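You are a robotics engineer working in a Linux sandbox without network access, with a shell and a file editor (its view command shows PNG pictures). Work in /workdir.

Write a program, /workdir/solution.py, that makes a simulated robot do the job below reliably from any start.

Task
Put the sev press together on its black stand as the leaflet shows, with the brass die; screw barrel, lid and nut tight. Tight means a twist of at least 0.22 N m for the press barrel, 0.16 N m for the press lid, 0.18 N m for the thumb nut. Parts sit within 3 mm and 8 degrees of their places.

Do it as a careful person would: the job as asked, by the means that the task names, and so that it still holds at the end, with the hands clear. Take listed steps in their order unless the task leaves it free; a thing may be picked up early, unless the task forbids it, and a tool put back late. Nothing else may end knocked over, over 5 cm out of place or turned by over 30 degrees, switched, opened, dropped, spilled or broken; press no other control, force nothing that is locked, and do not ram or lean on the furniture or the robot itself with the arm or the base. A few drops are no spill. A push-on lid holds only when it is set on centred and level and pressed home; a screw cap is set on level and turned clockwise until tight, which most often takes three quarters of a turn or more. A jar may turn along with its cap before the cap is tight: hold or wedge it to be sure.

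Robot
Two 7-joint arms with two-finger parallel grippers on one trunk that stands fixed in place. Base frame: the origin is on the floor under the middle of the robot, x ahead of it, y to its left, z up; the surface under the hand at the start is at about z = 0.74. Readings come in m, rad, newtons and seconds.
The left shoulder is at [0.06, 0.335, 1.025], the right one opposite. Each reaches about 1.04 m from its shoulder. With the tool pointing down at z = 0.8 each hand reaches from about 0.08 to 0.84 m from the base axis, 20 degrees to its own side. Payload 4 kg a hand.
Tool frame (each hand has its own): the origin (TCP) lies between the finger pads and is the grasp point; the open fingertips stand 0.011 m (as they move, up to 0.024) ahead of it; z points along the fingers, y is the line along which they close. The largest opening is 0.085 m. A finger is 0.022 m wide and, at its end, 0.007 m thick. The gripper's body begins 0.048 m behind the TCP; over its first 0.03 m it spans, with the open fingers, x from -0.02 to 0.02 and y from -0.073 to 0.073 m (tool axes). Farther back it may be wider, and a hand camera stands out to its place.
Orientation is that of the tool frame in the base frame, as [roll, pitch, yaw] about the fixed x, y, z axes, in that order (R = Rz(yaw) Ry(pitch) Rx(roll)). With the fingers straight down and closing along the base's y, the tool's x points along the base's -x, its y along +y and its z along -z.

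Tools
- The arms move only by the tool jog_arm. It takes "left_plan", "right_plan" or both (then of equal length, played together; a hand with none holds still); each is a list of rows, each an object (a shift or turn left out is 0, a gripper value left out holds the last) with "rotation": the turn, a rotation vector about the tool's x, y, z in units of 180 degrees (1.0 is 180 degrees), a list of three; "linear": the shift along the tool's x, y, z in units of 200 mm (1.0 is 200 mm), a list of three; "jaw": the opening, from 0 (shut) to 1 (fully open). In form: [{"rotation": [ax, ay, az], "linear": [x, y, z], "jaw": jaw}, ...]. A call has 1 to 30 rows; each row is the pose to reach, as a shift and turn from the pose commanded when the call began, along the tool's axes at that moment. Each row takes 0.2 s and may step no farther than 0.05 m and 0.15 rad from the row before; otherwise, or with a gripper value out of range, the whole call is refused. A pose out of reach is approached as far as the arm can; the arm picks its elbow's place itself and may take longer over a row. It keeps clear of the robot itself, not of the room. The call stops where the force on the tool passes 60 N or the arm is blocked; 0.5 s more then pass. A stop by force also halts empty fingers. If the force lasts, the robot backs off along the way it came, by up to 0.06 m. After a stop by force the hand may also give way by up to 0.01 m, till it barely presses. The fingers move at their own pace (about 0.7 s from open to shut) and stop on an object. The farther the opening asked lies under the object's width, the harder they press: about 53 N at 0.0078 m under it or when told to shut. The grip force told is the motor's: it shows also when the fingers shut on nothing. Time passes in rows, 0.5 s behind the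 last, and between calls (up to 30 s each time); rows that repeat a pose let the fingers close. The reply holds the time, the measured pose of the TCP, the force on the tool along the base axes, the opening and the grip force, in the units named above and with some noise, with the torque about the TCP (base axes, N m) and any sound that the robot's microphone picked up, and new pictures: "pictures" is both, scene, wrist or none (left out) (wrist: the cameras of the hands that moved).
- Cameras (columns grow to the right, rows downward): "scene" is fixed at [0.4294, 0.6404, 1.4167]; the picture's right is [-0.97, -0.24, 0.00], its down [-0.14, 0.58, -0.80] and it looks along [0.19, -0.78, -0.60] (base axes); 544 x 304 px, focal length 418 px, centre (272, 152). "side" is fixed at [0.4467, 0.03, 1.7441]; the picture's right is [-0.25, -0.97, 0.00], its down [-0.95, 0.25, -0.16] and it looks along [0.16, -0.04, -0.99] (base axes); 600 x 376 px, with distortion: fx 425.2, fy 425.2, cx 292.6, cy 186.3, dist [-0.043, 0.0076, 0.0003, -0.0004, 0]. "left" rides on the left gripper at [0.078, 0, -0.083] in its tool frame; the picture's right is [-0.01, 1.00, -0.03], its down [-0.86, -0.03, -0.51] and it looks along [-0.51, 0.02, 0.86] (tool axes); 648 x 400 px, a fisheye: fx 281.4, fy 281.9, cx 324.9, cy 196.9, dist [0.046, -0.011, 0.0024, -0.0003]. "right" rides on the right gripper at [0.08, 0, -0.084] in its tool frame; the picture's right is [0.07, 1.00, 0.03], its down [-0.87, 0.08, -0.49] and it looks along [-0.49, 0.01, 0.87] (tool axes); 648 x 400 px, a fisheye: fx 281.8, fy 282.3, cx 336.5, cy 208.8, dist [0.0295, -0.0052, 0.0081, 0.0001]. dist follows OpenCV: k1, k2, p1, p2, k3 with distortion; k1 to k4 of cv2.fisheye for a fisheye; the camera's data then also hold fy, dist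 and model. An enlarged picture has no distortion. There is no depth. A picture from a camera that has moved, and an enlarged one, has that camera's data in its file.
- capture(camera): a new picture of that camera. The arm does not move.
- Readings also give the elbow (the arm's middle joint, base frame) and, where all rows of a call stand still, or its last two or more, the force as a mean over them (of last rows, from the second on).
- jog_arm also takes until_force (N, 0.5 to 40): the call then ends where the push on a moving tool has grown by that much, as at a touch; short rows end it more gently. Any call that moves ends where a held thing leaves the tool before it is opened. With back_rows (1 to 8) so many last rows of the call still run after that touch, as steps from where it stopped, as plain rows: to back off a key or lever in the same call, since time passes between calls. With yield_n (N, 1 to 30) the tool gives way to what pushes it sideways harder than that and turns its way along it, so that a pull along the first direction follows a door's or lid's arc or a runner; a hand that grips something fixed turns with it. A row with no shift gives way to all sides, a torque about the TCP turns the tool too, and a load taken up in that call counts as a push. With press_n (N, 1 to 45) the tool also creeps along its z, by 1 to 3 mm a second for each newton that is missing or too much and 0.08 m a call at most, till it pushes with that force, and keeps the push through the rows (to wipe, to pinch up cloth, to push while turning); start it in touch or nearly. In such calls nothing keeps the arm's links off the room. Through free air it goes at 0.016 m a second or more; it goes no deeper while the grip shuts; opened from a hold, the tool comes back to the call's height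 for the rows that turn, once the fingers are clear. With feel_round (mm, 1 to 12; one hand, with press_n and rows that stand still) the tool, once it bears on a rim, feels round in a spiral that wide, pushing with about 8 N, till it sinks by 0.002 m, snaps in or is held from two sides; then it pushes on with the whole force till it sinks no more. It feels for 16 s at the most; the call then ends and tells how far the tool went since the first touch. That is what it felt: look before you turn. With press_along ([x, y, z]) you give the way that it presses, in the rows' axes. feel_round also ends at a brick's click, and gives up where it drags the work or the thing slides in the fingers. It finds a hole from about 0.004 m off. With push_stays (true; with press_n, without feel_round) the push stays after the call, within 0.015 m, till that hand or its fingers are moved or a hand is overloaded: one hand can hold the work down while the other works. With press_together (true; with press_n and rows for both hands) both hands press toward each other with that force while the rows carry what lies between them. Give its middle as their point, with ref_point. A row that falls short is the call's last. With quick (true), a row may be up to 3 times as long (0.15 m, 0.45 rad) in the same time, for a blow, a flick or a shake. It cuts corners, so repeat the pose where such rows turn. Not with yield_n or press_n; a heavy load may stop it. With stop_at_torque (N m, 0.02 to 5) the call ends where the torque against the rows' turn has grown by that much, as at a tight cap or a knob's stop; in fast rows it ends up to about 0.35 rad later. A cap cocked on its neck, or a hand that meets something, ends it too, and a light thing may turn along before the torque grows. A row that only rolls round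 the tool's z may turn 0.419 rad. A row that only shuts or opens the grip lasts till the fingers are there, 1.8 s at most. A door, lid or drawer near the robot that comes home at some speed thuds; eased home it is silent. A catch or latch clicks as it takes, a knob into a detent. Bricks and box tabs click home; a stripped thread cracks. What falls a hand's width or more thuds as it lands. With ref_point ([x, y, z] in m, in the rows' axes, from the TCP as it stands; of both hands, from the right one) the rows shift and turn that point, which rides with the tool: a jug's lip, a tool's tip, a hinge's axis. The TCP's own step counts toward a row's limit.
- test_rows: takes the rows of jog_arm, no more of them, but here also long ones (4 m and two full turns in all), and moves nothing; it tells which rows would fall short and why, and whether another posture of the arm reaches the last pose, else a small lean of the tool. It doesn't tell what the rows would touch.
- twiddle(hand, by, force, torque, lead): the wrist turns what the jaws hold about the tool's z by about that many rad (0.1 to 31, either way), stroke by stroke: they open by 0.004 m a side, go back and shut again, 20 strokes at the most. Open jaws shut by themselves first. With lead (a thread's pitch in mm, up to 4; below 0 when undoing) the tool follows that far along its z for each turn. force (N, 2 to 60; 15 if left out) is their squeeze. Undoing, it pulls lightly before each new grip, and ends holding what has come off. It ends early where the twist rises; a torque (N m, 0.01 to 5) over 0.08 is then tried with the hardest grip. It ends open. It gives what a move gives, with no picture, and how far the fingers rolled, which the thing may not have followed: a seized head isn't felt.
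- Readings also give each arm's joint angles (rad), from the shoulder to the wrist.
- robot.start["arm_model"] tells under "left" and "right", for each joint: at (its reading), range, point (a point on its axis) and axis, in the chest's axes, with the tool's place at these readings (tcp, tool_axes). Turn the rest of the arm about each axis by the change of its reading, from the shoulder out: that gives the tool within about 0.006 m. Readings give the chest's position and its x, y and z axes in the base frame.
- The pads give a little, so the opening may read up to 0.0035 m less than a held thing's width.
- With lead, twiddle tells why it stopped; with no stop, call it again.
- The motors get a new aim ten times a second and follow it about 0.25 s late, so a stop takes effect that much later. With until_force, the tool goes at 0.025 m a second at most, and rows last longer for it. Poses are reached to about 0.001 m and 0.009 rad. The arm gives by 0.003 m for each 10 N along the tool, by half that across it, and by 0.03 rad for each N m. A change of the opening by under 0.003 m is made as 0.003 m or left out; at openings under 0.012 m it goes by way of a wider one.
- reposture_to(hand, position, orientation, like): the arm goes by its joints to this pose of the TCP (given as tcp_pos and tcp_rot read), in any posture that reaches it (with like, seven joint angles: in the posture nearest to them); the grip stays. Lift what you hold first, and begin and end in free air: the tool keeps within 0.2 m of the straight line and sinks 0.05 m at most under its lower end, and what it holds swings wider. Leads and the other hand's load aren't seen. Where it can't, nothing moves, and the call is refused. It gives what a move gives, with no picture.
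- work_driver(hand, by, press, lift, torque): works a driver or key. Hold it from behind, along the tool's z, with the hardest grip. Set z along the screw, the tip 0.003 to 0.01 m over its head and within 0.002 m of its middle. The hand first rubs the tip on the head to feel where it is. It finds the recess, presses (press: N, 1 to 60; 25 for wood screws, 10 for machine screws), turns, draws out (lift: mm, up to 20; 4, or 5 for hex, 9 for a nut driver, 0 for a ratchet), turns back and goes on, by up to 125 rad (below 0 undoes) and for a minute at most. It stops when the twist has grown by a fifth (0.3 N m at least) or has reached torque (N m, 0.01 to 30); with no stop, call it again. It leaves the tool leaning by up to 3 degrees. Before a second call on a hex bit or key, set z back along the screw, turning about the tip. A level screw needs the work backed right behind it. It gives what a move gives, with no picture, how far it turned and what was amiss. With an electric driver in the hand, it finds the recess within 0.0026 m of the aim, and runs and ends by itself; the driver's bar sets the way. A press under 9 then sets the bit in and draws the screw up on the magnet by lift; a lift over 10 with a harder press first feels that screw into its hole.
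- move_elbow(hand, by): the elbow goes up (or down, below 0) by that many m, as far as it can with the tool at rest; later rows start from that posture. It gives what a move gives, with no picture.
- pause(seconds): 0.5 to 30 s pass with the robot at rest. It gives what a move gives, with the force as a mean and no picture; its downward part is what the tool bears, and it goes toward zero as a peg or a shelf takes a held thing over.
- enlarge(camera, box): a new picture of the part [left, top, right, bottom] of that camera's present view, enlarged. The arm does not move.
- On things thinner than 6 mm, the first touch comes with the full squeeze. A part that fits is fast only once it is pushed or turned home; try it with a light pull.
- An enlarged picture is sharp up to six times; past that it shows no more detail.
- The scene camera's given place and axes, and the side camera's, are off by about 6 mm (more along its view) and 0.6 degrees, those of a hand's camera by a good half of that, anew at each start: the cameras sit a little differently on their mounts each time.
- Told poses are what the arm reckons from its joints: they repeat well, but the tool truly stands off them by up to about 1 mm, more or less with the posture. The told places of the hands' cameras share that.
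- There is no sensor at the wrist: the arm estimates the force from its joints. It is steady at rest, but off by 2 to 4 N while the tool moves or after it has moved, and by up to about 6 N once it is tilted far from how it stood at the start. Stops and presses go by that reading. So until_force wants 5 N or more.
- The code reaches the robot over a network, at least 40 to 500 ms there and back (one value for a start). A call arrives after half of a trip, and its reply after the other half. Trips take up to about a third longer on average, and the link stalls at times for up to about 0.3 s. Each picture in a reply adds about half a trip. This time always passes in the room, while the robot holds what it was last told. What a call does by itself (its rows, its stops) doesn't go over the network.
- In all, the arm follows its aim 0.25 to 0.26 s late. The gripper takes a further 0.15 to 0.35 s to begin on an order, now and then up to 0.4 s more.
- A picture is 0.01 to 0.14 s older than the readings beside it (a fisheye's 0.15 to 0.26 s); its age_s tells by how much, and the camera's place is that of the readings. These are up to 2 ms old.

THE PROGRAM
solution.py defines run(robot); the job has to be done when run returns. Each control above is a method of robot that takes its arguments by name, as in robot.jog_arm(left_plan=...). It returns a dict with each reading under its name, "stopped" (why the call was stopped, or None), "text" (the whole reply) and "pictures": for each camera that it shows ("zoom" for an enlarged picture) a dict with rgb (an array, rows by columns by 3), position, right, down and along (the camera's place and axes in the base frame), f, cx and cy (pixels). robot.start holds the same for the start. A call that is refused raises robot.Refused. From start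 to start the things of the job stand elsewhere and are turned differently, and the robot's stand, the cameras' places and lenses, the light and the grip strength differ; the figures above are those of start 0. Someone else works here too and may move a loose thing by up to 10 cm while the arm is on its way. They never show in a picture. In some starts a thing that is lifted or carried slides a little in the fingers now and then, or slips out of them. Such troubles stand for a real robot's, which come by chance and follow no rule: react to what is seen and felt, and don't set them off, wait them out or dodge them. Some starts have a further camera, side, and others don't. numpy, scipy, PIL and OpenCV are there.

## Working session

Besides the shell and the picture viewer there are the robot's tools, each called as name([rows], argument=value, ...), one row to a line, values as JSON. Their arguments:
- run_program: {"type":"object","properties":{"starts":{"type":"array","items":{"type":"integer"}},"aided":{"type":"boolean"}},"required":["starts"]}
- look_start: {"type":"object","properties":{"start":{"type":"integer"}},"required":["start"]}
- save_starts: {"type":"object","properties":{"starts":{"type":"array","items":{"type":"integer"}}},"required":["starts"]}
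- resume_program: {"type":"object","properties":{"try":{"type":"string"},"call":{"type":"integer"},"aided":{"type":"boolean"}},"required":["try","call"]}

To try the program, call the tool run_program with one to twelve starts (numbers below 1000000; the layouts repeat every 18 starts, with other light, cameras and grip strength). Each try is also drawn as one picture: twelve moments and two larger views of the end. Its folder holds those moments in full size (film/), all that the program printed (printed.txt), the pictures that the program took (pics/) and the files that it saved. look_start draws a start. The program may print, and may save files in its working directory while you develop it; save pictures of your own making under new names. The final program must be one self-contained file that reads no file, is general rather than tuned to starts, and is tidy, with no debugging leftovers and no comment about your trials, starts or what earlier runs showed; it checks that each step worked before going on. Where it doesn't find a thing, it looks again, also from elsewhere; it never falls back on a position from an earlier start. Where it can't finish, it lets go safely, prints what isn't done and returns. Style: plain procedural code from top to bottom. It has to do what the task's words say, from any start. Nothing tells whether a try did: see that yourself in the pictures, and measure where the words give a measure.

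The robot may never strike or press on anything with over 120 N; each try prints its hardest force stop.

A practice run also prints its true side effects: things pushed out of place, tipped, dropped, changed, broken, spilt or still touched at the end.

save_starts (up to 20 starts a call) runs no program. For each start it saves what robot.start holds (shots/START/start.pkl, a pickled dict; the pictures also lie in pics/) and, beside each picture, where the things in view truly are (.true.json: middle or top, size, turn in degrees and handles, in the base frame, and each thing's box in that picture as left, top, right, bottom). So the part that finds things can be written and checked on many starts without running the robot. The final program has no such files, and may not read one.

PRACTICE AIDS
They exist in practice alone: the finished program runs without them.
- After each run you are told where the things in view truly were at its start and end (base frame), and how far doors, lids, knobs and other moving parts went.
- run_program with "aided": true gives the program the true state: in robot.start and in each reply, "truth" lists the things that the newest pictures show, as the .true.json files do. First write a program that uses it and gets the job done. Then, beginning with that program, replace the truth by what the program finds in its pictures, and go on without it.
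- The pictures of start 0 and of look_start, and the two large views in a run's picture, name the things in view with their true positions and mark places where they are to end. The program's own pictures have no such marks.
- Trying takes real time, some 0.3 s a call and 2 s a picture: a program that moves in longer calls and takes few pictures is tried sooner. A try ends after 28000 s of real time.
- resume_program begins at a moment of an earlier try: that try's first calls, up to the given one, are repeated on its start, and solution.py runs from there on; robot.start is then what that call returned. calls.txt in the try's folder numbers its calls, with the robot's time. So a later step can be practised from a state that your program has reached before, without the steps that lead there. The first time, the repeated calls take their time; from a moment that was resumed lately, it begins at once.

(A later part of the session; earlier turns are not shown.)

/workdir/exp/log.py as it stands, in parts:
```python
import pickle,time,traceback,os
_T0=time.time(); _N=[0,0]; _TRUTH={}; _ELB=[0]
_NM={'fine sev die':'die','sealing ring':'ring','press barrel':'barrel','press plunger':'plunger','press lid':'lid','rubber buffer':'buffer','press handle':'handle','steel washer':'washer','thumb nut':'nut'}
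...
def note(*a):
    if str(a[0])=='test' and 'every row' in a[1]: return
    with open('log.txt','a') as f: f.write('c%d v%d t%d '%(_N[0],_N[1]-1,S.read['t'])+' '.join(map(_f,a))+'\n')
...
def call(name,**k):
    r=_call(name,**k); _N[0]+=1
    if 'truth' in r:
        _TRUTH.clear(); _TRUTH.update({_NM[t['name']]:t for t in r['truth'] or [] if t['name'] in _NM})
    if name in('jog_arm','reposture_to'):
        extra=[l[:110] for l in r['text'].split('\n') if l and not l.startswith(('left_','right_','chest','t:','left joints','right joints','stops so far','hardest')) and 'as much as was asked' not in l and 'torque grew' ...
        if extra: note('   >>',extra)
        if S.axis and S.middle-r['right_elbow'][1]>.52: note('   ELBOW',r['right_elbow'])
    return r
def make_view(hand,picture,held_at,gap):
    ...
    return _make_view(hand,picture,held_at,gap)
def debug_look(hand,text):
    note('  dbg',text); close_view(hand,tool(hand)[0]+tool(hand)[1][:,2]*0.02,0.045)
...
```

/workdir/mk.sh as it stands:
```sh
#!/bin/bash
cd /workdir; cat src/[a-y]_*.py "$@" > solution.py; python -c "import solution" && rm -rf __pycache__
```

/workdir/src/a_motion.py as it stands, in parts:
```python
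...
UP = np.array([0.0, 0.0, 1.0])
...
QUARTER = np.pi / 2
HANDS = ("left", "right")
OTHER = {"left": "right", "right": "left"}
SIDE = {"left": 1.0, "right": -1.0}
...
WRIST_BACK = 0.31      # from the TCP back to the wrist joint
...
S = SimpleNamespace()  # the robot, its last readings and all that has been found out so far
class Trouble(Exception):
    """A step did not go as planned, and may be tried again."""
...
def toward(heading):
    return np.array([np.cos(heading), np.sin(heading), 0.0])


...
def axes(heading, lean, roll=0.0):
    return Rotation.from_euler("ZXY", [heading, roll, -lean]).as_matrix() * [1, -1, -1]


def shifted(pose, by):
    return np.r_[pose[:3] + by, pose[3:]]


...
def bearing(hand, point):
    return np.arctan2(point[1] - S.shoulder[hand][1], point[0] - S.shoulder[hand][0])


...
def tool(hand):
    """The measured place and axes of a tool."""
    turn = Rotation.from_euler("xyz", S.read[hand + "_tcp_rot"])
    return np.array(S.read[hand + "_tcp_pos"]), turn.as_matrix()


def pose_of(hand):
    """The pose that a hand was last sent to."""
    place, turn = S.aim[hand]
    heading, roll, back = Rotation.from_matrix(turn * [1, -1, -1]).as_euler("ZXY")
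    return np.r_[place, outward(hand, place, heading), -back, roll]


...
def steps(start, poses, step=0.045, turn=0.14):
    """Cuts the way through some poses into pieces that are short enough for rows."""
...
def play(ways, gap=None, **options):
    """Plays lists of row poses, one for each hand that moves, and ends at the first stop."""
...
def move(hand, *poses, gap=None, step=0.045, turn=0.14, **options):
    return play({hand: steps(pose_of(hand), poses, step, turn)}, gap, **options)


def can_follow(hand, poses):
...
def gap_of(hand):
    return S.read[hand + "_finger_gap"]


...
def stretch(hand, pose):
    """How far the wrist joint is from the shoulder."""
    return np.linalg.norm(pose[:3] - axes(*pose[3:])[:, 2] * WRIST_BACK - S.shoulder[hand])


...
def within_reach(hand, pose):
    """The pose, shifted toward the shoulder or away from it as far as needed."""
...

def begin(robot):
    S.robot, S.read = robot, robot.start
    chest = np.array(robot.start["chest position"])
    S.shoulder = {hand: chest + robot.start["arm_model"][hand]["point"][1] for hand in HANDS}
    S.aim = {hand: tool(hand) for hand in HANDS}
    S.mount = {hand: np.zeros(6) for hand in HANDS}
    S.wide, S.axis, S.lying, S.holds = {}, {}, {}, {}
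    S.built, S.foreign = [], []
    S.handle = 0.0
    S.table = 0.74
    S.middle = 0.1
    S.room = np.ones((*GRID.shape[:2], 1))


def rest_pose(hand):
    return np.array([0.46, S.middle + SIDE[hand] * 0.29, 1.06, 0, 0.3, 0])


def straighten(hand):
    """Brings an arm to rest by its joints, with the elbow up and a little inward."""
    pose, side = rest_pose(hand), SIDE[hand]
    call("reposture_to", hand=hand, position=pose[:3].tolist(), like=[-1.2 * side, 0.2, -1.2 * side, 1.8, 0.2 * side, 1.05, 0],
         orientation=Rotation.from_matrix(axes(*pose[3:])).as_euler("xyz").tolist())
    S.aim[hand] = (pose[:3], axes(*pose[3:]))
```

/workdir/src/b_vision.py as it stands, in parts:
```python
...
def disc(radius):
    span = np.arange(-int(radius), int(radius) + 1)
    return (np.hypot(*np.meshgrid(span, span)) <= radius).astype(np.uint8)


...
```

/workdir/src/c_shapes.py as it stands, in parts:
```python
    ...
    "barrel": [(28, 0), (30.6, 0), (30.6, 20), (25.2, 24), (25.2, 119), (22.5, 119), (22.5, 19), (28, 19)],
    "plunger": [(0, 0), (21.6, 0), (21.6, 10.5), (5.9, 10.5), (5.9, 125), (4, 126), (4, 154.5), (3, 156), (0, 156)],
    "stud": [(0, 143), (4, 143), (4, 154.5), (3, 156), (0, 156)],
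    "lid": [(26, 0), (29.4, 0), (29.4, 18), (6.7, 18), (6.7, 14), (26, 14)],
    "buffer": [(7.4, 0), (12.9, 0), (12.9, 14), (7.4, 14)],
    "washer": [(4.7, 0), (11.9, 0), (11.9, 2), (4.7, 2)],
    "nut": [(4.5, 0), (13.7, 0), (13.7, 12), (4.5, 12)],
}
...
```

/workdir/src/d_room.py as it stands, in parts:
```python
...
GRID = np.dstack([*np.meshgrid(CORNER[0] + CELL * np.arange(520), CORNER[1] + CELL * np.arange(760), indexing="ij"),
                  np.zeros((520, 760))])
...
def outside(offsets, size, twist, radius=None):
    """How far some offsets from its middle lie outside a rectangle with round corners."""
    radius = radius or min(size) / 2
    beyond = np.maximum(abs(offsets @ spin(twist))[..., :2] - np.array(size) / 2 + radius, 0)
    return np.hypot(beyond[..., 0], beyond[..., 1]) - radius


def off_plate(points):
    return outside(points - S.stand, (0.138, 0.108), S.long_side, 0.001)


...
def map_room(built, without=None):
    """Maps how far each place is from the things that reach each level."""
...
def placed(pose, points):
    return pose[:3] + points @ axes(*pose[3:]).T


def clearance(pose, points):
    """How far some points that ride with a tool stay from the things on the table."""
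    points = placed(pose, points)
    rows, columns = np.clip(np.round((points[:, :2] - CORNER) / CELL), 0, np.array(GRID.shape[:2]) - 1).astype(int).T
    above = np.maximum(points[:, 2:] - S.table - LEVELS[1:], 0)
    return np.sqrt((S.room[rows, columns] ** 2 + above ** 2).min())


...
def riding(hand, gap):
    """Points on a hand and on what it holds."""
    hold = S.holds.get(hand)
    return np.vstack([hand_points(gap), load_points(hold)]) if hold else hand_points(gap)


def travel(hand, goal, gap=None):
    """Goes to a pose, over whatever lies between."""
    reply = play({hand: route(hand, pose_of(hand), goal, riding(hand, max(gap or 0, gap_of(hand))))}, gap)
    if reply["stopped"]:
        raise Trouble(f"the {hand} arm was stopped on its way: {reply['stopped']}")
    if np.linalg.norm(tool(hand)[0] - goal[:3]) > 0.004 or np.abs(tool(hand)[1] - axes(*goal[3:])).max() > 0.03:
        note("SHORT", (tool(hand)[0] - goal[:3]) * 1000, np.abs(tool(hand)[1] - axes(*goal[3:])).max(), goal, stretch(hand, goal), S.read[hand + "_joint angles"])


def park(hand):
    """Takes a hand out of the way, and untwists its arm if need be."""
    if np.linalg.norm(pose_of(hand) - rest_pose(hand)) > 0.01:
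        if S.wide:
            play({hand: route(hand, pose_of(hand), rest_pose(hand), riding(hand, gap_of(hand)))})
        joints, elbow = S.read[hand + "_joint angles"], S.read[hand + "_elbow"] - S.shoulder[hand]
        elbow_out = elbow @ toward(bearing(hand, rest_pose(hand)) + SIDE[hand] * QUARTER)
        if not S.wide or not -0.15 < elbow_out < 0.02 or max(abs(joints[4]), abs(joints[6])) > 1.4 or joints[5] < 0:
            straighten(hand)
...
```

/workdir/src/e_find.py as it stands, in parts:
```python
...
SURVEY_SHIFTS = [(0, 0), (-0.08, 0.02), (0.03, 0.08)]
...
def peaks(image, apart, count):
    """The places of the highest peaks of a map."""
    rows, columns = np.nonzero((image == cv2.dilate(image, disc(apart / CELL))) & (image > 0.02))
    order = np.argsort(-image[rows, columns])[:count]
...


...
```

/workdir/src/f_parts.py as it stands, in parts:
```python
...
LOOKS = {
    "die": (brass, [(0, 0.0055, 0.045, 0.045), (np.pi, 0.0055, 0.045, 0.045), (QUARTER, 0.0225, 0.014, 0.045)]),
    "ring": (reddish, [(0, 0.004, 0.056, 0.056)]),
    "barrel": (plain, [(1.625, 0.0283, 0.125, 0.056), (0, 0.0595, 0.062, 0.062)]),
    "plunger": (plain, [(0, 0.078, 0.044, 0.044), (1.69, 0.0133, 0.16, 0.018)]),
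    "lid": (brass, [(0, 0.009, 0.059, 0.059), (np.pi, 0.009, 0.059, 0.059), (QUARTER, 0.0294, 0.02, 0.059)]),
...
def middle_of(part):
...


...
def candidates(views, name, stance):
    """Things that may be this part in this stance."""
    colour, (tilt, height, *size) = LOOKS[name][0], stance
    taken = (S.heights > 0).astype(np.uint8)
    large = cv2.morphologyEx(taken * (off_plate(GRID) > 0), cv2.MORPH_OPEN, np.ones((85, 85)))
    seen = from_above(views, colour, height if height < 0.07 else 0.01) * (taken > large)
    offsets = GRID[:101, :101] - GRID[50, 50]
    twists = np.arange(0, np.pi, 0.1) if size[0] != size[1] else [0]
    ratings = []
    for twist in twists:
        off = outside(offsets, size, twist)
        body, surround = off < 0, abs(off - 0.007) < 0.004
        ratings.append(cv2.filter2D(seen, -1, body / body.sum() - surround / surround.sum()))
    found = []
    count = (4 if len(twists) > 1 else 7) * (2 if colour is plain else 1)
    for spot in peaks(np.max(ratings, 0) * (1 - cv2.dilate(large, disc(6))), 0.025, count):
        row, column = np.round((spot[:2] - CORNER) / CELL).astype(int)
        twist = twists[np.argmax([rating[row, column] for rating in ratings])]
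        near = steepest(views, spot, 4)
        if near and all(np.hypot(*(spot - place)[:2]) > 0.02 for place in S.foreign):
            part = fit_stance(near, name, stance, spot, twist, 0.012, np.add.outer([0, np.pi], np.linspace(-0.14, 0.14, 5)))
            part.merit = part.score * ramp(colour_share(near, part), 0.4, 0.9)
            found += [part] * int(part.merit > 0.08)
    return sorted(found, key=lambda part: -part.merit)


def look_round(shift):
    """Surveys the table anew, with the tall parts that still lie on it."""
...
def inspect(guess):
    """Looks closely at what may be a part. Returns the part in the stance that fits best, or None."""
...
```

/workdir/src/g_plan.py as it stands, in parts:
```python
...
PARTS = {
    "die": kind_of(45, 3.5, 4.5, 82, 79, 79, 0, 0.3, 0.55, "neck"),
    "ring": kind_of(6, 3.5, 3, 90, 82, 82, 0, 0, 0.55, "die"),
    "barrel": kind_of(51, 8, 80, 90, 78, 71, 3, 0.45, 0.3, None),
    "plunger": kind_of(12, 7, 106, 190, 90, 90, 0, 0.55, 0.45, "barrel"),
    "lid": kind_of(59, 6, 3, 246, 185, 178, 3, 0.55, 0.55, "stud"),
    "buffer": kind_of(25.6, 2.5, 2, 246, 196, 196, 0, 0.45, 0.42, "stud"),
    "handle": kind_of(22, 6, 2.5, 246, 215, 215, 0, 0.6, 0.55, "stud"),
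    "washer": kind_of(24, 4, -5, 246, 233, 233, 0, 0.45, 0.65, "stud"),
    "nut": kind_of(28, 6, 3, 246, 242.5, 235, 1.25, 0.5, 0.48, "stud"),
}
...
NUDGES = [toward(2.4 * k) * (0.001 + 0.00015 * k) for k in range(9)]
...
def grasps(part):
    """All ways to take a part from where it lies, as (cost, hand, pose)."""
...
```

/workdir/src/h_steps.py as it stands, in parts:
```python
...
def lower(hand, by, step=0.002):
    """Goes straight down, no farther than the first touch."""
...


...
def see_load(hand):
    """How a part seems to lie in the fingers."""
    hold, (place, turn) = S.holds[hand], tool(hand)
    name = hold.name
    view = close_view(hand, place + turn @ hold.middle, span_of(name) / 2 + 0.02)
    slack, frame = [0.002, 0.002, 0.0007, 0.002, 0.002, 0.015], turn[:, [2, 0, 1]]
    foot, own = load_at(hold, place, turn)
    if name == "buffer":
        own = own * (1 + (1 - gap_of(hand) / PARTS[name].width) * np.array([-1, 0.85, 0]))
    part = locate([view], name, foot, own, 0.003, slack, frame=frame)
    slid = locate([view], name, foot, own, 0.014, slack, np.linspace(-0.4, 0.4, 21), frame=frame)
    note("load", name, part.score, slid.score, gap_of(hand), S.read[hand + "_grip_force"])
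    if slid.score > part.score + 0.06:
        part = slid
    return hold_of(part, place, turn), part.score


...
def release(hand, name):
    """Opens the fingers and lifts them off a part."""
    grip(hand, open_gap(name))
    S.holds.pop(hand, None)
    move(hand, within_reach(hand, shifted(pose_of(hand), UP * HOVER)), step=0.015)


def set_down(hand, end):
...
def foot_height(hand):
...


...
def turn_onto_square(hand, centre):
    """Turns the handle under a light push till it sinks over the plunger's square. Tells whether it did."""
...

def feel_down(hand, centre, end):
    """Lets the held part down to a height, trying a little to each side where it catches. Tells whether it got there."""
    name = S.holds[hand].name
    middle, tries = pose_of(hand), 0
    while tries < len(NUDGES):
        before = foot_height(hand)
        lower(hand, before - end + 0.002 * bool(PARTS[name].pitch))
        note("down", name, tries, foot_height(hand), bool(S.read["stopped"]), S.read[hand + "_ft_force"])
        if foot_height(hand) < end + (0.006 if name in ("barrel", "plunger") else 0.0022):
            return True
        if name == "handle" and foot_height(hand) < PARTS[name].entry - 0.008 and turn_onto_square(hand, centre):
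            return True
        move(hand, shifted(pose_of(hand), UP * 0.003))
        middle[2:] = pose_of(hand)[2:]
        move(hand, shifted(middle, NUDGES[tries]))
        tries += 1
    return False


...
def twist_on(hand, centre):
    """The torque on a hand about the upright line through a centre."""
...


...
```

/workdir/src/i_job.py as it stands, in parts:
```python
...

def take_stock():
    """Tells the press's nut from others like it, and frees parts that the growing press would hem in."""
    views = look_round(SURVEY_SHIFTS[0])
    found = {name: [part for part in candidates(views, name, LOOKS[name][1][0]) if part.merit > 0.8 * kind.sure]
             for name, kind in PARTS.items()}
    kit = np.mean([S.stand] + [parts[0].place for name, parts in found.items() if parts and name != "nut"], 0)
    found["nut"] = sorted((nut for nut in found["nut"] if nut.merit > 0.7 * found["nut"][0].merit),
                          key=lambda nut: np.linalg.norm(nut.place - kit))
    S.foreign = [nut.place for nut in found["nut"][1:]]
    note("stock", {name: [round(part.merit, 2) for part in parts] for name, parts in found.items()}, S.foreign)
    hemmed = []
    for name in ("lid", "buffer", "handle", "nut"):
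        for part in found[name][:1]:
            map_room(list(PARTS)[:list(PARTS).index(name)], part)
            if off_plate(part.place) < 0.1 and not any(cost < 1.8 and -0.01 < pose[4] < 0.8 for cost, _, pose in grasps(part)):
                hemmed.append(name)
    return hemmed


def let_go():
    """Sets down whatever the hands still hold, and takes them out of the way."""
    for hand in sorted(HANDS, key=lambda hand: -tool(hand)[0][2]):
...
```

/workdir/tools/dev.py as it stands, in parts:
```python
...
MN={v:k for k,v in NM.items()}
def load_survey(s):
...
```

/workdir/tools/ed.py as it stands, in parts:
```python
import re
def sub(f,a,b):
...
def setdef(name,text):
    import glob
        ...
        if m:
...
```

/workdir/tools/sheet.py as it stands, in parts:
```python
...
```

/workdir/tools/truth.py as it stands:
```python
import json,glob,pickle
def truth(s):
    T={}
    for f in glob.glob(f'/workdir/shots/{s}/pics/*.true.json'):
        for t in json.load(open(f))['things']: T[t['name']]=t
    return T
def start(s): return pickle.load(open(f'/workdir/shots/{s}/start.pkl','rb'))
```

View /tmp/o.png

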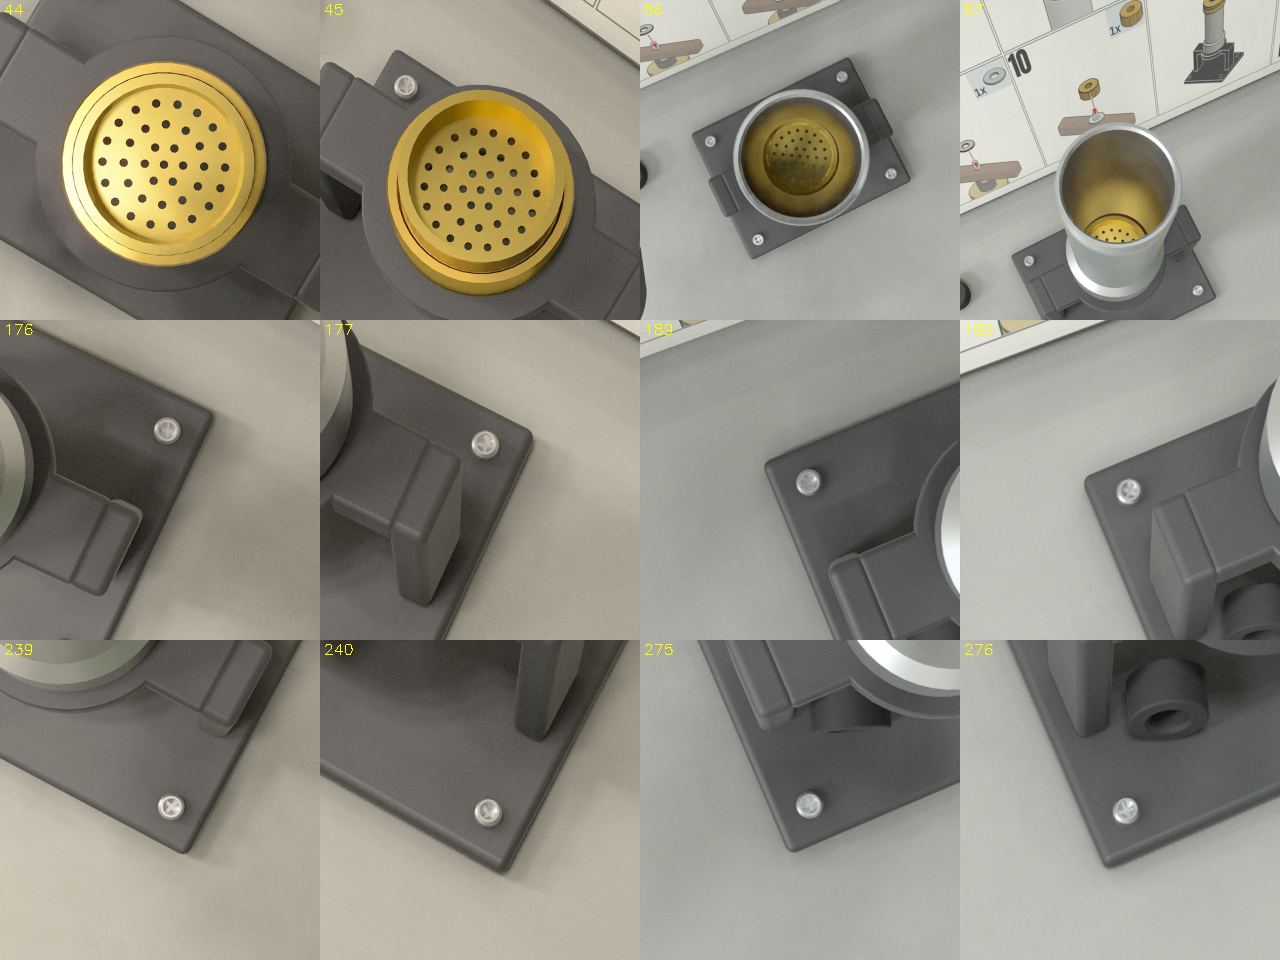

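```bash
cd /workdir && cat > /tmp/e.py <<'E'
exec(open('/workdir/tools/ed.py').read())
sub('c','''"buffer": [(7.4, 0), (12.9, 0), (12.9, 14), (7.4, 14)],''','''"buffer": [(6.6, 1.4), (12.9, 1.1), (12.9, 12.9), (8, 14), (6.6, 12.6)],''')
sub('c','''"nut": [(4.5, 0), (13.7, 0), (13.7, 12), (4.5, 12)],''','''"nut": [(4.3, 0.8), (13.8, 0.9), (13.8, 11.1), (5, 12), (4.3, 11.2)],''')
sub('c','(4, 126), (4, 154.5)','(4, 126), (4, 154)')
sub('g','0, 0.45, 0.42, "stud"','0, 0.45, 0.55, "stud"')
sub('g','1.25, 0.5, 0.48, "stud"','1.25, 0.5, 0.52, "stud"')
sub('h','''own = own * (1 + (1 - gap_of(hand) / PARTS[name].width) * np.array([-1, 0.85, 0]))''','''own = own * [gap_of(hand) / PARTS[name].width, 1.01, 1]''')
setdef('straighten','''
def straighten(hand):
    """Brings an arm to rest by its joints, with the elbow up and a little inward."""
    pose, side = rest_pose(hand), SIDE[hand]
    for swivel in (1.2, 1.1, 1.3, 0.8, 0.4):
        with suppress(S.robot.Refused):
            call("reposture_to", hand=hand, position=pose[:3].tolist(),
                 orientation=Rotation.from_matrix(axes(*pose[3:])).as_euler("xyz").tolist(),
                 like=[-swivel * side, 0.2, -swivel * side, 1.8, 0.2 * side, 1.05, 0])
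            S.aim[hand] = (pose[:3], axes(*pose[3:]))
            note("straighten", hand, swivel, S.read[hand + "_elbow"])
            return


def elbow_out(hand):
    """How far an elbow has swung outward from the upright plane through the shoulder and the wrist."""
    place, turn = tool(hand)
    return (S.read[hand + "_elbow"] - S.shoulder[hand]) @ toward(bearing(hand, place - turn[:, 2] * WRIST_BACK) + SIDE[hand] * QUARTER)
''')
setdef('route','''
def route(hand, start, goal, points, low=False):
    """Row poses for a way that goes up, across and down, no higher than the things between ask for."""
    way = np.array([start] + steps(start, [goal], 0.03))
    if low:
        way[:, 2] = np.where(np.hypot(*(way[:, :3] - S.stand).T[:2]) < 0.13, way[:, 2].max(), way[:, 2].min())
    for pose in way:
        pose[2] += max(S.table + 0.035 - placed(pose, points)[:, 2].min(), 0)
        while clearance(within_reach(hand, pose), points) < 0.02 and pose[2] < S.table + 0.42:
            pose[2] += 0.01
    heights = ndimage.maximum_filter1d(way[:, 2], 3)
    way[:, 2] = np.minimum(np.maximum.accumulate(heights), np.maximum.accumulate(heights[::-1])[::-1])
    return steps(start, [within_reach(hand, pose) for pose in steps(start, [*way, goal])[:-1]] + [goal, goal])
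''')
setdef('travel','''
def travel(hand, goal, gap=None):
    """Goes to a pose, over whatever lies between. A load is kept low over the table, and the elbow up."""
    start, points = pose_of(hand), riding(hand, max(gap or 0, gap_of(hand)))
    way = route(hand, start, goal, points, low=hand in S.holds)
    if hand in S.holds and not can_follow(hand, way):
        way = route(hand, start, goal, points)
    for leg in np.array_split(way, 1 if hand in S.holds else 1 + int(np.linalg.norm((goal - start)[3:]) / 0.8)):
        if play({hand: leg}, gap)["stopped"]:
            raise Trouble(f"the {hand} arm was stopped on its way: {S.read['stopped']}")
        if elbow_out(hand) > 0.07:
            note("elbow", hand, elbow_out(hand), S.read[hand + "_elbow"])
            call("move_elbow", hand=hand, by=0.3)
            note("elbow now", elbow_out(hand), S.read[hand + "_elbow"], (tool(hand)[0] - leg[-1][:3]) * 1000)
    if np.linalg.norm(tool(hand)[0] - goal[:3]) > 0.004 or np.abs(tool(hand)[1] - axes(*goal[3:])).max() > 0.03:
        note("SHORT", (tool(hand)[0] - goal[:3]) * 1000, np.abs(tool(hand)[1] - axes(*goal[3:])).max(), goal, stretch(hand, goal), S.read[hand + "_joint angles"])
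''')
setdef('park','''
def park(hand, afresh=False):
    """Takes a hand out of the way, and untwists its arm if need be."""
    if afresh or np.linalg.norm(pose_of(hand) - rest_pose(hand)) > 0.01:
        if play({hand: route(hand, pose_of(hand), rest_pose(hand), riding(hand, gap_of(hand)))})["stopped"]:
            raise Trouble(f"the {hand} arm was stopped on its way back: {S.read['stopped']}")
        joints = S.read[hand + "_joint angles"]
        if afresh or not -0.15 < elbow_out(hand) < 0.03 or max(abs(joints[4]), abs(joints[6])) > 1.4 or joints[5] < 0:
            straighten(hand)
''')
sub('i','''        S.holds.pop(hand, None)
        park(hand)
''','''        S.holds.pop(hand, None)
        with suppress(Trouble):
            park(hand, afresh=True)
''')
sub('i','''    begin(robot)
    try:
''','''    begin(robot)
    try:
        for hand in HANDS:
            straighten(hand)
''')
sub('f','''    for spot in peaks(np.max(ratings, 0) * (1 - cv2.dilate(large, disc(6))), 0.025, count):''','''    handy = outside(GRID - [S.stand[0] - 0.06, S.stand[1], 0], (0.72, 1.0), 0, 0.1) < 0
    for spot in peaks(np.max(ratings, 0) * (handy > cv2.dilate(large, disc(6))), 0.025, count):''')
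setdef('feel_down','''
def feel_down(hand, centre, end):
    """Lets the held part down to a height, trying a little to each side where it catches. Tells whether it got there."""
    name = S.holds[hand].name
    kind, middle = PARTS[name], pose_of(hand)
    for tries, nudge in enumerate(NUDGES):
        lower(hand, foot_height(hand) - end + 0.002 * bool(kind.pitch))
        note("down", name, tries, foot_height(hand), bool(S.read["stopped"]), S.read[hand + "_ft_force"])
        doubt = 0.001 * tries + (0.006 if name in ("barrel", "plunger", "buffer") else 0.0022)
        if foot_height(hand) < end + min(doubt, max((kind.entry - end) / 2, 0.0022)):
            return True
        if name == "handle" and foot_height(hand) < kind.entry - 0.008 and turn_onto_square(hand, centre):
            return True
        move(hand, shifted(pose_of(hand), UP * 0.003))
        middle[2:] = pose_of(hand)[2:]
        move(hand, shifted(middle, nudge))
    return False
''')
sub('/workdir/exp/log.py',"""        if S.axis and S.middle-r['right_elbow'][1]>.52: note('   ELBOW',r['right_elbow'])
""","""        if S.axis and S.middle-r['right_elbow'][1]>.52 and _N[0]>_ELB[1]+40: note('   ELBOW',S.middle-r['right_elbow'][1],r['right_elbow']); _ELB[1]=_N[0]
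""")
sub('/workdir/exp/log.py',"_ELB=[0]","_ELB=[0,-99]")
sub('/workdir/exp/log.py',"def debug_look","""_resists=resists
def resists(hand,centre):
    def y(): return [(n[:3],_TRUTH[n]['yaw'],_TRUTH[n]['centre'][2]) for n in ('nut','plunger','handle') if n in _TRUTH]
    a=y(); o=twist_on(OTHER[hand],centre); r=_resists(hand,centre)
    if len(S.built)==8: note('   nut',a,y(),'other',twist_on(OTHER[hand],centre)-o)
    return r
def debug_look""")
E
python /tmp/e.py && ./mk.sh exp/log.py && cat > /tmp/t13.py <<'E'
exec(open('/workdir/tools/dev.py').read())
S.foreign=[]
for s in range(18):
    vs=load_survey(s); T=truth(s); o=[]
    for n in ('buffer','nut'):
        c=candidates(vs,n,LOOKS[n][1][0])
        o.append((n,[(round(p.merit,2).item(),round(np.linalg.norm(middle_of(p)-T[MN[n]]['centre'])*1000)) for p in c[:3]]))
    print(s,o)
E
python /tmp/t13.py
```

```text
0 [('buffer', [(0.62, 3), (0.24, 225), (0.12, 141)]), ('nut', [(0.64, 275), (0.6, 2), (0.18, 85)])]
1 [('buffer', [(0.63, 1), (0.24, 56), (0.23, 125)]), ('nut', [(0.7, 2), (0.54, 467), (0.25, 183)])]
2 [('buffer', [(0.55, 2), (0.28, 236), (0.21, 298)]), ('nut', [(0.3, 279), (0.28, 3), (0.24, 512)])]
3 [('buffer', [(0.73, 6), (0.14, 802), (0.13, 265)]), ('nut', [(0.68, 5), (0.48, 354), (0.22, 352)])]
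4 [('buffer', [(0.51, 2), (0.19, 312), (0.16, 253)]), ('nut', [(0.6, 323), (0.56, 2), (0.28, 357)])]
5 [('buffer', [(0.52, 7), (0.16, 210), (0.1, 175)]), ('nut', [(0.54, 362), (0.49, 8), (0.19, 148)])]
6 [('buffer', [(0.63, 5), (0.12, 231), (0.12, 227)]), ('nut', [(0.48, 4), (0.48, 712), (0.24, 441)])]
7 [('buffer', [(0.64, 1), (0.2, 115), (0.14, 144)]), ('nut', [(0.6, 2), (0.41, 553), (0.24, 148)])]
8 [('buffer', [(0.76, 1), (0.16, 245), (0.13, 218)]), ('nut', [(0.81, 357), (0.8, 2), (0.27, 334)])]
9 [('buffer', [(0.72, 3), (0.28, 244), (0.27, 164)]), ('nut', [(0.82, 299), (0.78, 4), (0.21, 172)])]
10 [('buffer', [(0.59, 6), (0.29, 205), (0.12, 208)]), ('nut', [(0.71, 609), (0.68, 7), (0.21, 538)])]
11 [('buffer', [(0.69, 2), (0.26, 283), (0.18, 206)]), ('nut', [(0.74, 3), (0.63, 271), (0.2, 270)])]
12 [('buffer', [(0.72, 1), (0.32, 155), (0.3, 168)]), ('nut', [(0.68, 568), (0.68, 1), (0.32, 659)])]
13 [('buffer', [(0.75, 1), (0.3, 268), (0.25, 260)]), ('nut', [(0.79, 651), (0.79, 2), (0.2, 578)])]
14 [('buffer', [(0.68, 1), (0.31, 195), (0.29, 100)]), ('nut', [(0.79, 439), (0.69, 2), (0.2, 193)])]
15 [('buffer', [(0.69, 2), (0.27, 220), (0.22, 285)]), ('nut', [(0.82, 1), (0.78, 270), (0.23, 275)])]
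16 [('buffer', [(0.68, 0), (0.39, 448), (0.32, 309)]), ('nut', [(0.83, 1), (0.78, 560), (0.16, 249)])]
17 [('buffer', [(0.74, 1), (0.38, 326), (0.3, 244)]), ('nut', [(0.82, 1), (0.8, 494), (0.27, 280)])]
```

```bash
cd /workdir && ls shots; cat tools/truth.py; python - <<'E'
import sys,os; sys.path.insert(0,'/workdir/tools')
from truth import *
import numpy as np
N=('fine sev die','sealing ring','press barrel','press plunger','press lid','rubber buffer','press handle','steel washer')
print(truth(5).keys())
for s in sorted(map(int,os.listdir('shots'))):
    T=truth(s)
    P=np.array([v['centre'] for k,v in T.items() if k in N]); c=P.mean(0)
    print(s,[(k,np.round(v['centre'][:2],2).tolist(),round(float(np.linalg.norm(np.array(v['centre'])-c)),2)) for k,v in T.items() if 'nut' in k])
E
```

```text
0
1
10
1000
1001
1002
11
12
13
14
15
16
17
18
19
2
20
21
22
23
3
4
5
50003
50004
6
7
777777
8
9
import json,glob,pickle
def truth(s):
    T={}
    for f in glob.glob(f'/workdir/shots/{s}/pics/*.true.json'):
        for t in json.load(open(f))['things']: T[t['name']]=t
    return T
def start(s): return pickle.load(open(f'/workdir/shots/{s}/start.pkl','rb'))
dict_keys(['fine sev die', 'sealing ring', 'press plunger', 'rubber buffer', 'press handle', 'steel washer', 'press barrel', 'press lid', 'thumb nut', 'star die', 'ribbon die', 'wide spacer', 'washer rest'])
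0 [('thumb nut', [0.64, 0.05], 0.12)]
1 [('thumb nut', [0.79, 0.0], 0.2)]
2 [('thumb nut', [0.52, -0.0], 0.16)]
3 [('thumb nut', [0.47, 0.15], 0.24), ('knurled nut', [0.75, 0.38], 0.48)]
4 [('thumb nut', [0.71, 0.22], 0.29)]
5 [('thumb nut', [0.55, 0.08], 0.18)]
6 [('thumb nut', [0.68, -0.19], 0.23)]
7 [('thumb nut', [0.7, -0.18], 0.23), ('knurled nut', [0.7, 0.37], 0.39)]
8 [('thumb nut', [0.63, 0.11], 0.19)]
9 [('thumb nut', [0.63, 0.18], 0.24)]
10 [('thumb nut', [0.5, -0.13], 0.23)]
11 [('thumb nut', [0.8, 0.23], 0.28)]
12 [('thumb nut', [0.77, -0.05], 0.28)]
13 [('thumb nut', [0.65, -0.15], 0.22)]
14 [('thumb nut', [0.74, -0.08], 0.1)]
15 [('thumb nut', [0.68, 0.1], 0.11), ('knurled nut', [0.73, 0.36], 0.38)]
16 [('thumb nut', [0.69, -0.07], 0.11), ('knurled nut', [0.67, 0.49], 0.51)]
17 [('thumb nut', [0.55, 0.03], 0.09), ('knurled nut', [0.69, 0.5], 0.41)]
18 [('thumb nut', [0.64, 0.05], 0.12)]
19 [('thumb nut', [0.79, 0.0], 0.2)]
20 [('thumb nut', [0.52, -0.0], 0.16)]
21 [('thumb nut', [0.47, 0.15], 0.24), ('knurled nut', [0.75, 0.38], 0.48)]
22 [('thumb nut', [0.71, 0.22], 0.29)]
23 [('thumb nut', [0.55, 0.08], 0.18)]
1000 [('thumb nut', [0.5, -0.13], 0.23)]
1001 [('thumb nut', [0.8, 0.23], 0.28), ('knurled nut', [0.69, 0.48], 0.48)]
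1002 [('thumb nut', [0.77, -0.05], 0.28)]
50003 [('thumb nut', [0.55, 0.03], 0.09)]
50004 [('thumb nut', [0.64, 0.05], 0.12)]
777777 [('thumb nut', [0.68, 0.1], 0.11)]
```

save_starts(starts=[3000,3001,3002,3003,3004,3005,3006,3007,3008,3009,3010,3011,3012,3013,3014,3015,3016,3017])

```text
shots/3000: start.pkl, pics/000_scene.true.json, pics/000_right.true.json, pics/000_left.true.json, pics/000_side.true.json
shots/3001: start.pkl, pics/000_scene.true.json, pics/000_right.true.json, pics/000_left.true.json, pics/000_side.true.json
shots/3002: start.pkl, pics/000_scene.true.json, pics/000_right.true.json, pics/000_left.true.json, pics/000_side.true.json
shots/3003: start.pkl, pics/000_scene.true.json, pics/000_right.true.json, pics/000_left.true.json, pics/000_side.true.json
shots/3004: start.pkl, pics/000_scene.true.json, pics/000_right.true.json, pics/000_left.true.json, pics/000_side.true.json
shots/3005: start.pkl, pics/000_scene.true.json, pics/000_right.true.json, pics/000_left.true.json, pics/000_side.true.json
shots/3006: start.pkl, pics/000_scene.true.json, pics/000_right.true.json, pics/000_left.true.json, pics/000_side.true.json
shots/3007: start.pkl, pics/000_scene.true.json, pics/000_right.true.json, pics/000_left.true.json, pics/000_side.true.json
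shots/3008: start.pkl, pics/000_scene.true.json, pics/000_right.true.json, pics/000_left.true.json, pics/000_side.true.json
shots/3009: start.pkl, pics/000_scene.true.json, pics/000_right.true.json, pics/000_left.true.json, pics/000_side.true.json
shots/3010: start.pkl, pics/000_scene.true.json, pics/000_right.true.json, pics/000_left.true.json, pics/000_side.true.json
shots/3011: start.pkl, pics/000_scene.true.json, pics/000_right.true.json, pics/000_left.true.json, pics/000_side.true.json
shots/3012: start.pkl, pics/000_scene.true.json, pics/000_right.true.json, pics/000_left.true.json, pics/000_side.true.json
shots/3013: start.pkl, pics/000_scene.true.json, pics/000_right.true.json, pics/000_left.true.json, pics/000_side.true.json
shots/3014: start.pkl, pics/000_scene.true.json, pics/000_right.true.json, pics/000_left.true.json, pics/000_side.true.json
shots/3015: start.pkl, pics/000_scene.true.json, pics/000_right.true.json, pics/000_left.true.json, pics/000_side.true.json
shots/3016: start.pkl, pics/000_scene.true.json, pics/000_right.true.json, pics/000_left.true.json, pics/000_side.true.json
shots/3017: start.pkl, pics/000_scene.true.json, pics/000_right.true.json, pics/000_left.true.json, pics/000_side.true.json
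```

```bash
cd /workdir && python - <<'E'
import sys,os; sys.path.insert(0,'/workdir/tools')
from truth import *
import numpy as np
N=('fine sev die','sealing ring','press barrel','press plunger','press lid','rubber buffer','press handle','steel washer','thumb nut','star die','ribbon die')
for s in sorted(map(int,os.listdir('shots'))):
    if s<18: continue
    T=truth(s); U=truth(s%18)
    d=[(k,T[k]['centre'][:2],U[k]['centre'][:2],T[k].get('tilt'),U[k].get('tilt'),T[k].get('yaw'),U[k].get('yaw')) for k in N if k in T and k in U and (np.linalg.norm(np.subtract(T[k]['centre'],U[k]['centre'])[:2])>.004 or T[k].get('tilt')!=U[k].get('tilt'))]
    c=np.array([v['centre'] for k,v in T.items() if k in N[:8]]).mean(0)
    kn=[round(float(np.linalg.norm(np.array(v['centre'])-c)),2) for k,v in T.items() if 'nut' in k]
    if d or len(kn)>1: print(s,s%18,d,kn)
E
```

```text
18 0 [('press barrel', [0.744, 0.163], [0.75, 0.161], 93, 93, 156.0, 156.0)] [0.12]
21 3 [('press barrel', [0.693, 0.17], [0.696, 0.165], 93, 93, 129.0, 129.0)] [0.24, 0.48]
1001 11 [('press barrel', [0.646, 0.299], [0.665, 0.285], 93, 93, -77.0, -75.0)] [0.28, 0.48]
3003 15 [('press barrel', [0.752, 0.206], [0.756, 0.209], 93, 93, -133.0, -133.0)] [0.11]
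3004 16 [] [0.11, 0.51]
3005 17 [] [0.09, 0.41]
3006 0 [('press barrel', [0.745, 0.163], [0.75, 0.161], 93, 93, 156.0, 156.0)] [0.12, 0.37]
3007 1 [('press barrel', [0.712, 0.239], [0.717, 0.239], 93, 93, -176.0, -176.0)] [0.2]
3008 2 [('press barrel', [0.803, 0.268], [0.799, 0.268], 93, 93, -5.0, -5.0)] [0.16]
3010 4 [('press barrel', [0.528, 0.196], [0.532, 0.199], 93, 93, -138.0, -138.0)] [0.29]
3013 7 [('press barrel', [0.776, 0.289], [0.775, 0.294], 93, 93, -69.0, -69.0)] [0.23]
3014 8 [('press barrel', [0.75, 0.338], [0.771, 0.327], 93, 93, -148.0, -144.0)] [0.19]
3016 10 [('press barrel', [0.75, -0.089], [0.747, -0.086], 93, 93, -56.0, -56.0)] [0.23]
3017 11 [] [0.28, 0.48]
50004 0 [('press barrel', [0.744, 0.163], [0.75, 0.161], 93, 93, 156.0, 156.0)] [0.12]
777777 15 [('press barrel', [0.752, 0.206], [0.756, 0.209], 93, 93, -133.0, -133.0)] [0.11]
```

```bash
cd /workdir && cat > /tmp/e.py <<'E'
exec(open('/workdir/tools/ed.py').read())
setdef('take_stock','''
def take_stock():
    """Tells the press's nut from others like it. Returns the parts that the growing press would hem in."""
    views = look_round(SURVEY_SHIFTS[0])
    found = {name: candidates(views, name, LOOKS[name][1][0]) for name in PARTS}
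    kit = np.mean([S.stand] + [parts[0].place for name, parts in found.items() if parts and name != "nut"], 0)
    nuts = sorted((nut for nut in found["nut"] if nut.merit > 0.55 * found["nut"][0].merit),
                  key=lambda nut: np.linalg.norm(nut.place - kit))
    note("stock", {name: np.array([part.merit for part in parts[:2]]) for name, parts in found.items()}, [nut.place for nut in nuts])
    while nuts and nuts[0].merit < PARTS["nut"].sure and not inspect(nuts[0]):
        del nuts[0]
    found["nut"], S.foreign = nuts, [nut.place for nut in nuts[1:]]
    hemmed = []
    for name in ("lid", "buffer", "handle", "nut"):
        for part in found[name][:1]:
            map_room(list(PARTS)[:list(PARTS).index(name)], part)
            if off_plate(part.place) < 0.1 and not any(cost < 1.8 and -0.01 < pose[4] < 0.8 for cost, _, pose in grasps(part)):
                hemmed.append(name)
    note("hemmed", hemmed)
    return hemmed
''')
sub('i','''{name: np.array([part.merit for part in parts[:2]]) for name, parts in found.items()}, [nut.place for nut in nuts])''','''*[np.array([part.merit for part in parts[:2]]).round(2) for parts in found.values()], *[nut.place for nut in nuts])''')
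E
python /tmp/e.py && ./mk.sh exp/log.py && cat > tools/lg.sh <<'E'
#!/bin/bash
# lg.sh RUN [from [to]]
f=/workdir/runs/$1/log.txt
if [ -n "$2" ]; then sed -n "/===== $2/,/===== ${3:-xxx}/p" $f; else cat $f; fi | grep -Ev "guess|settle|stroke .* False|mount scores|  mid |  first |straighten" | cut -c1-${W:-170}
E
cat > tools/sum.sh <<'E'
#!/bin/bash
for d in /workdir/runs/$1_*; do echo "## $(basename $d) $(tail -1 $d/log.txt)"; grep -E "TROUBLE|CRASH|SHORT|ELBOW|>>|hemmed \['|down [a-z]+ [1-9]|test " $d/log.txt | cut -c1-150 | head -${2:-14}; done
E
chmod +x tools/*.sh
```

```text
(no output)
```

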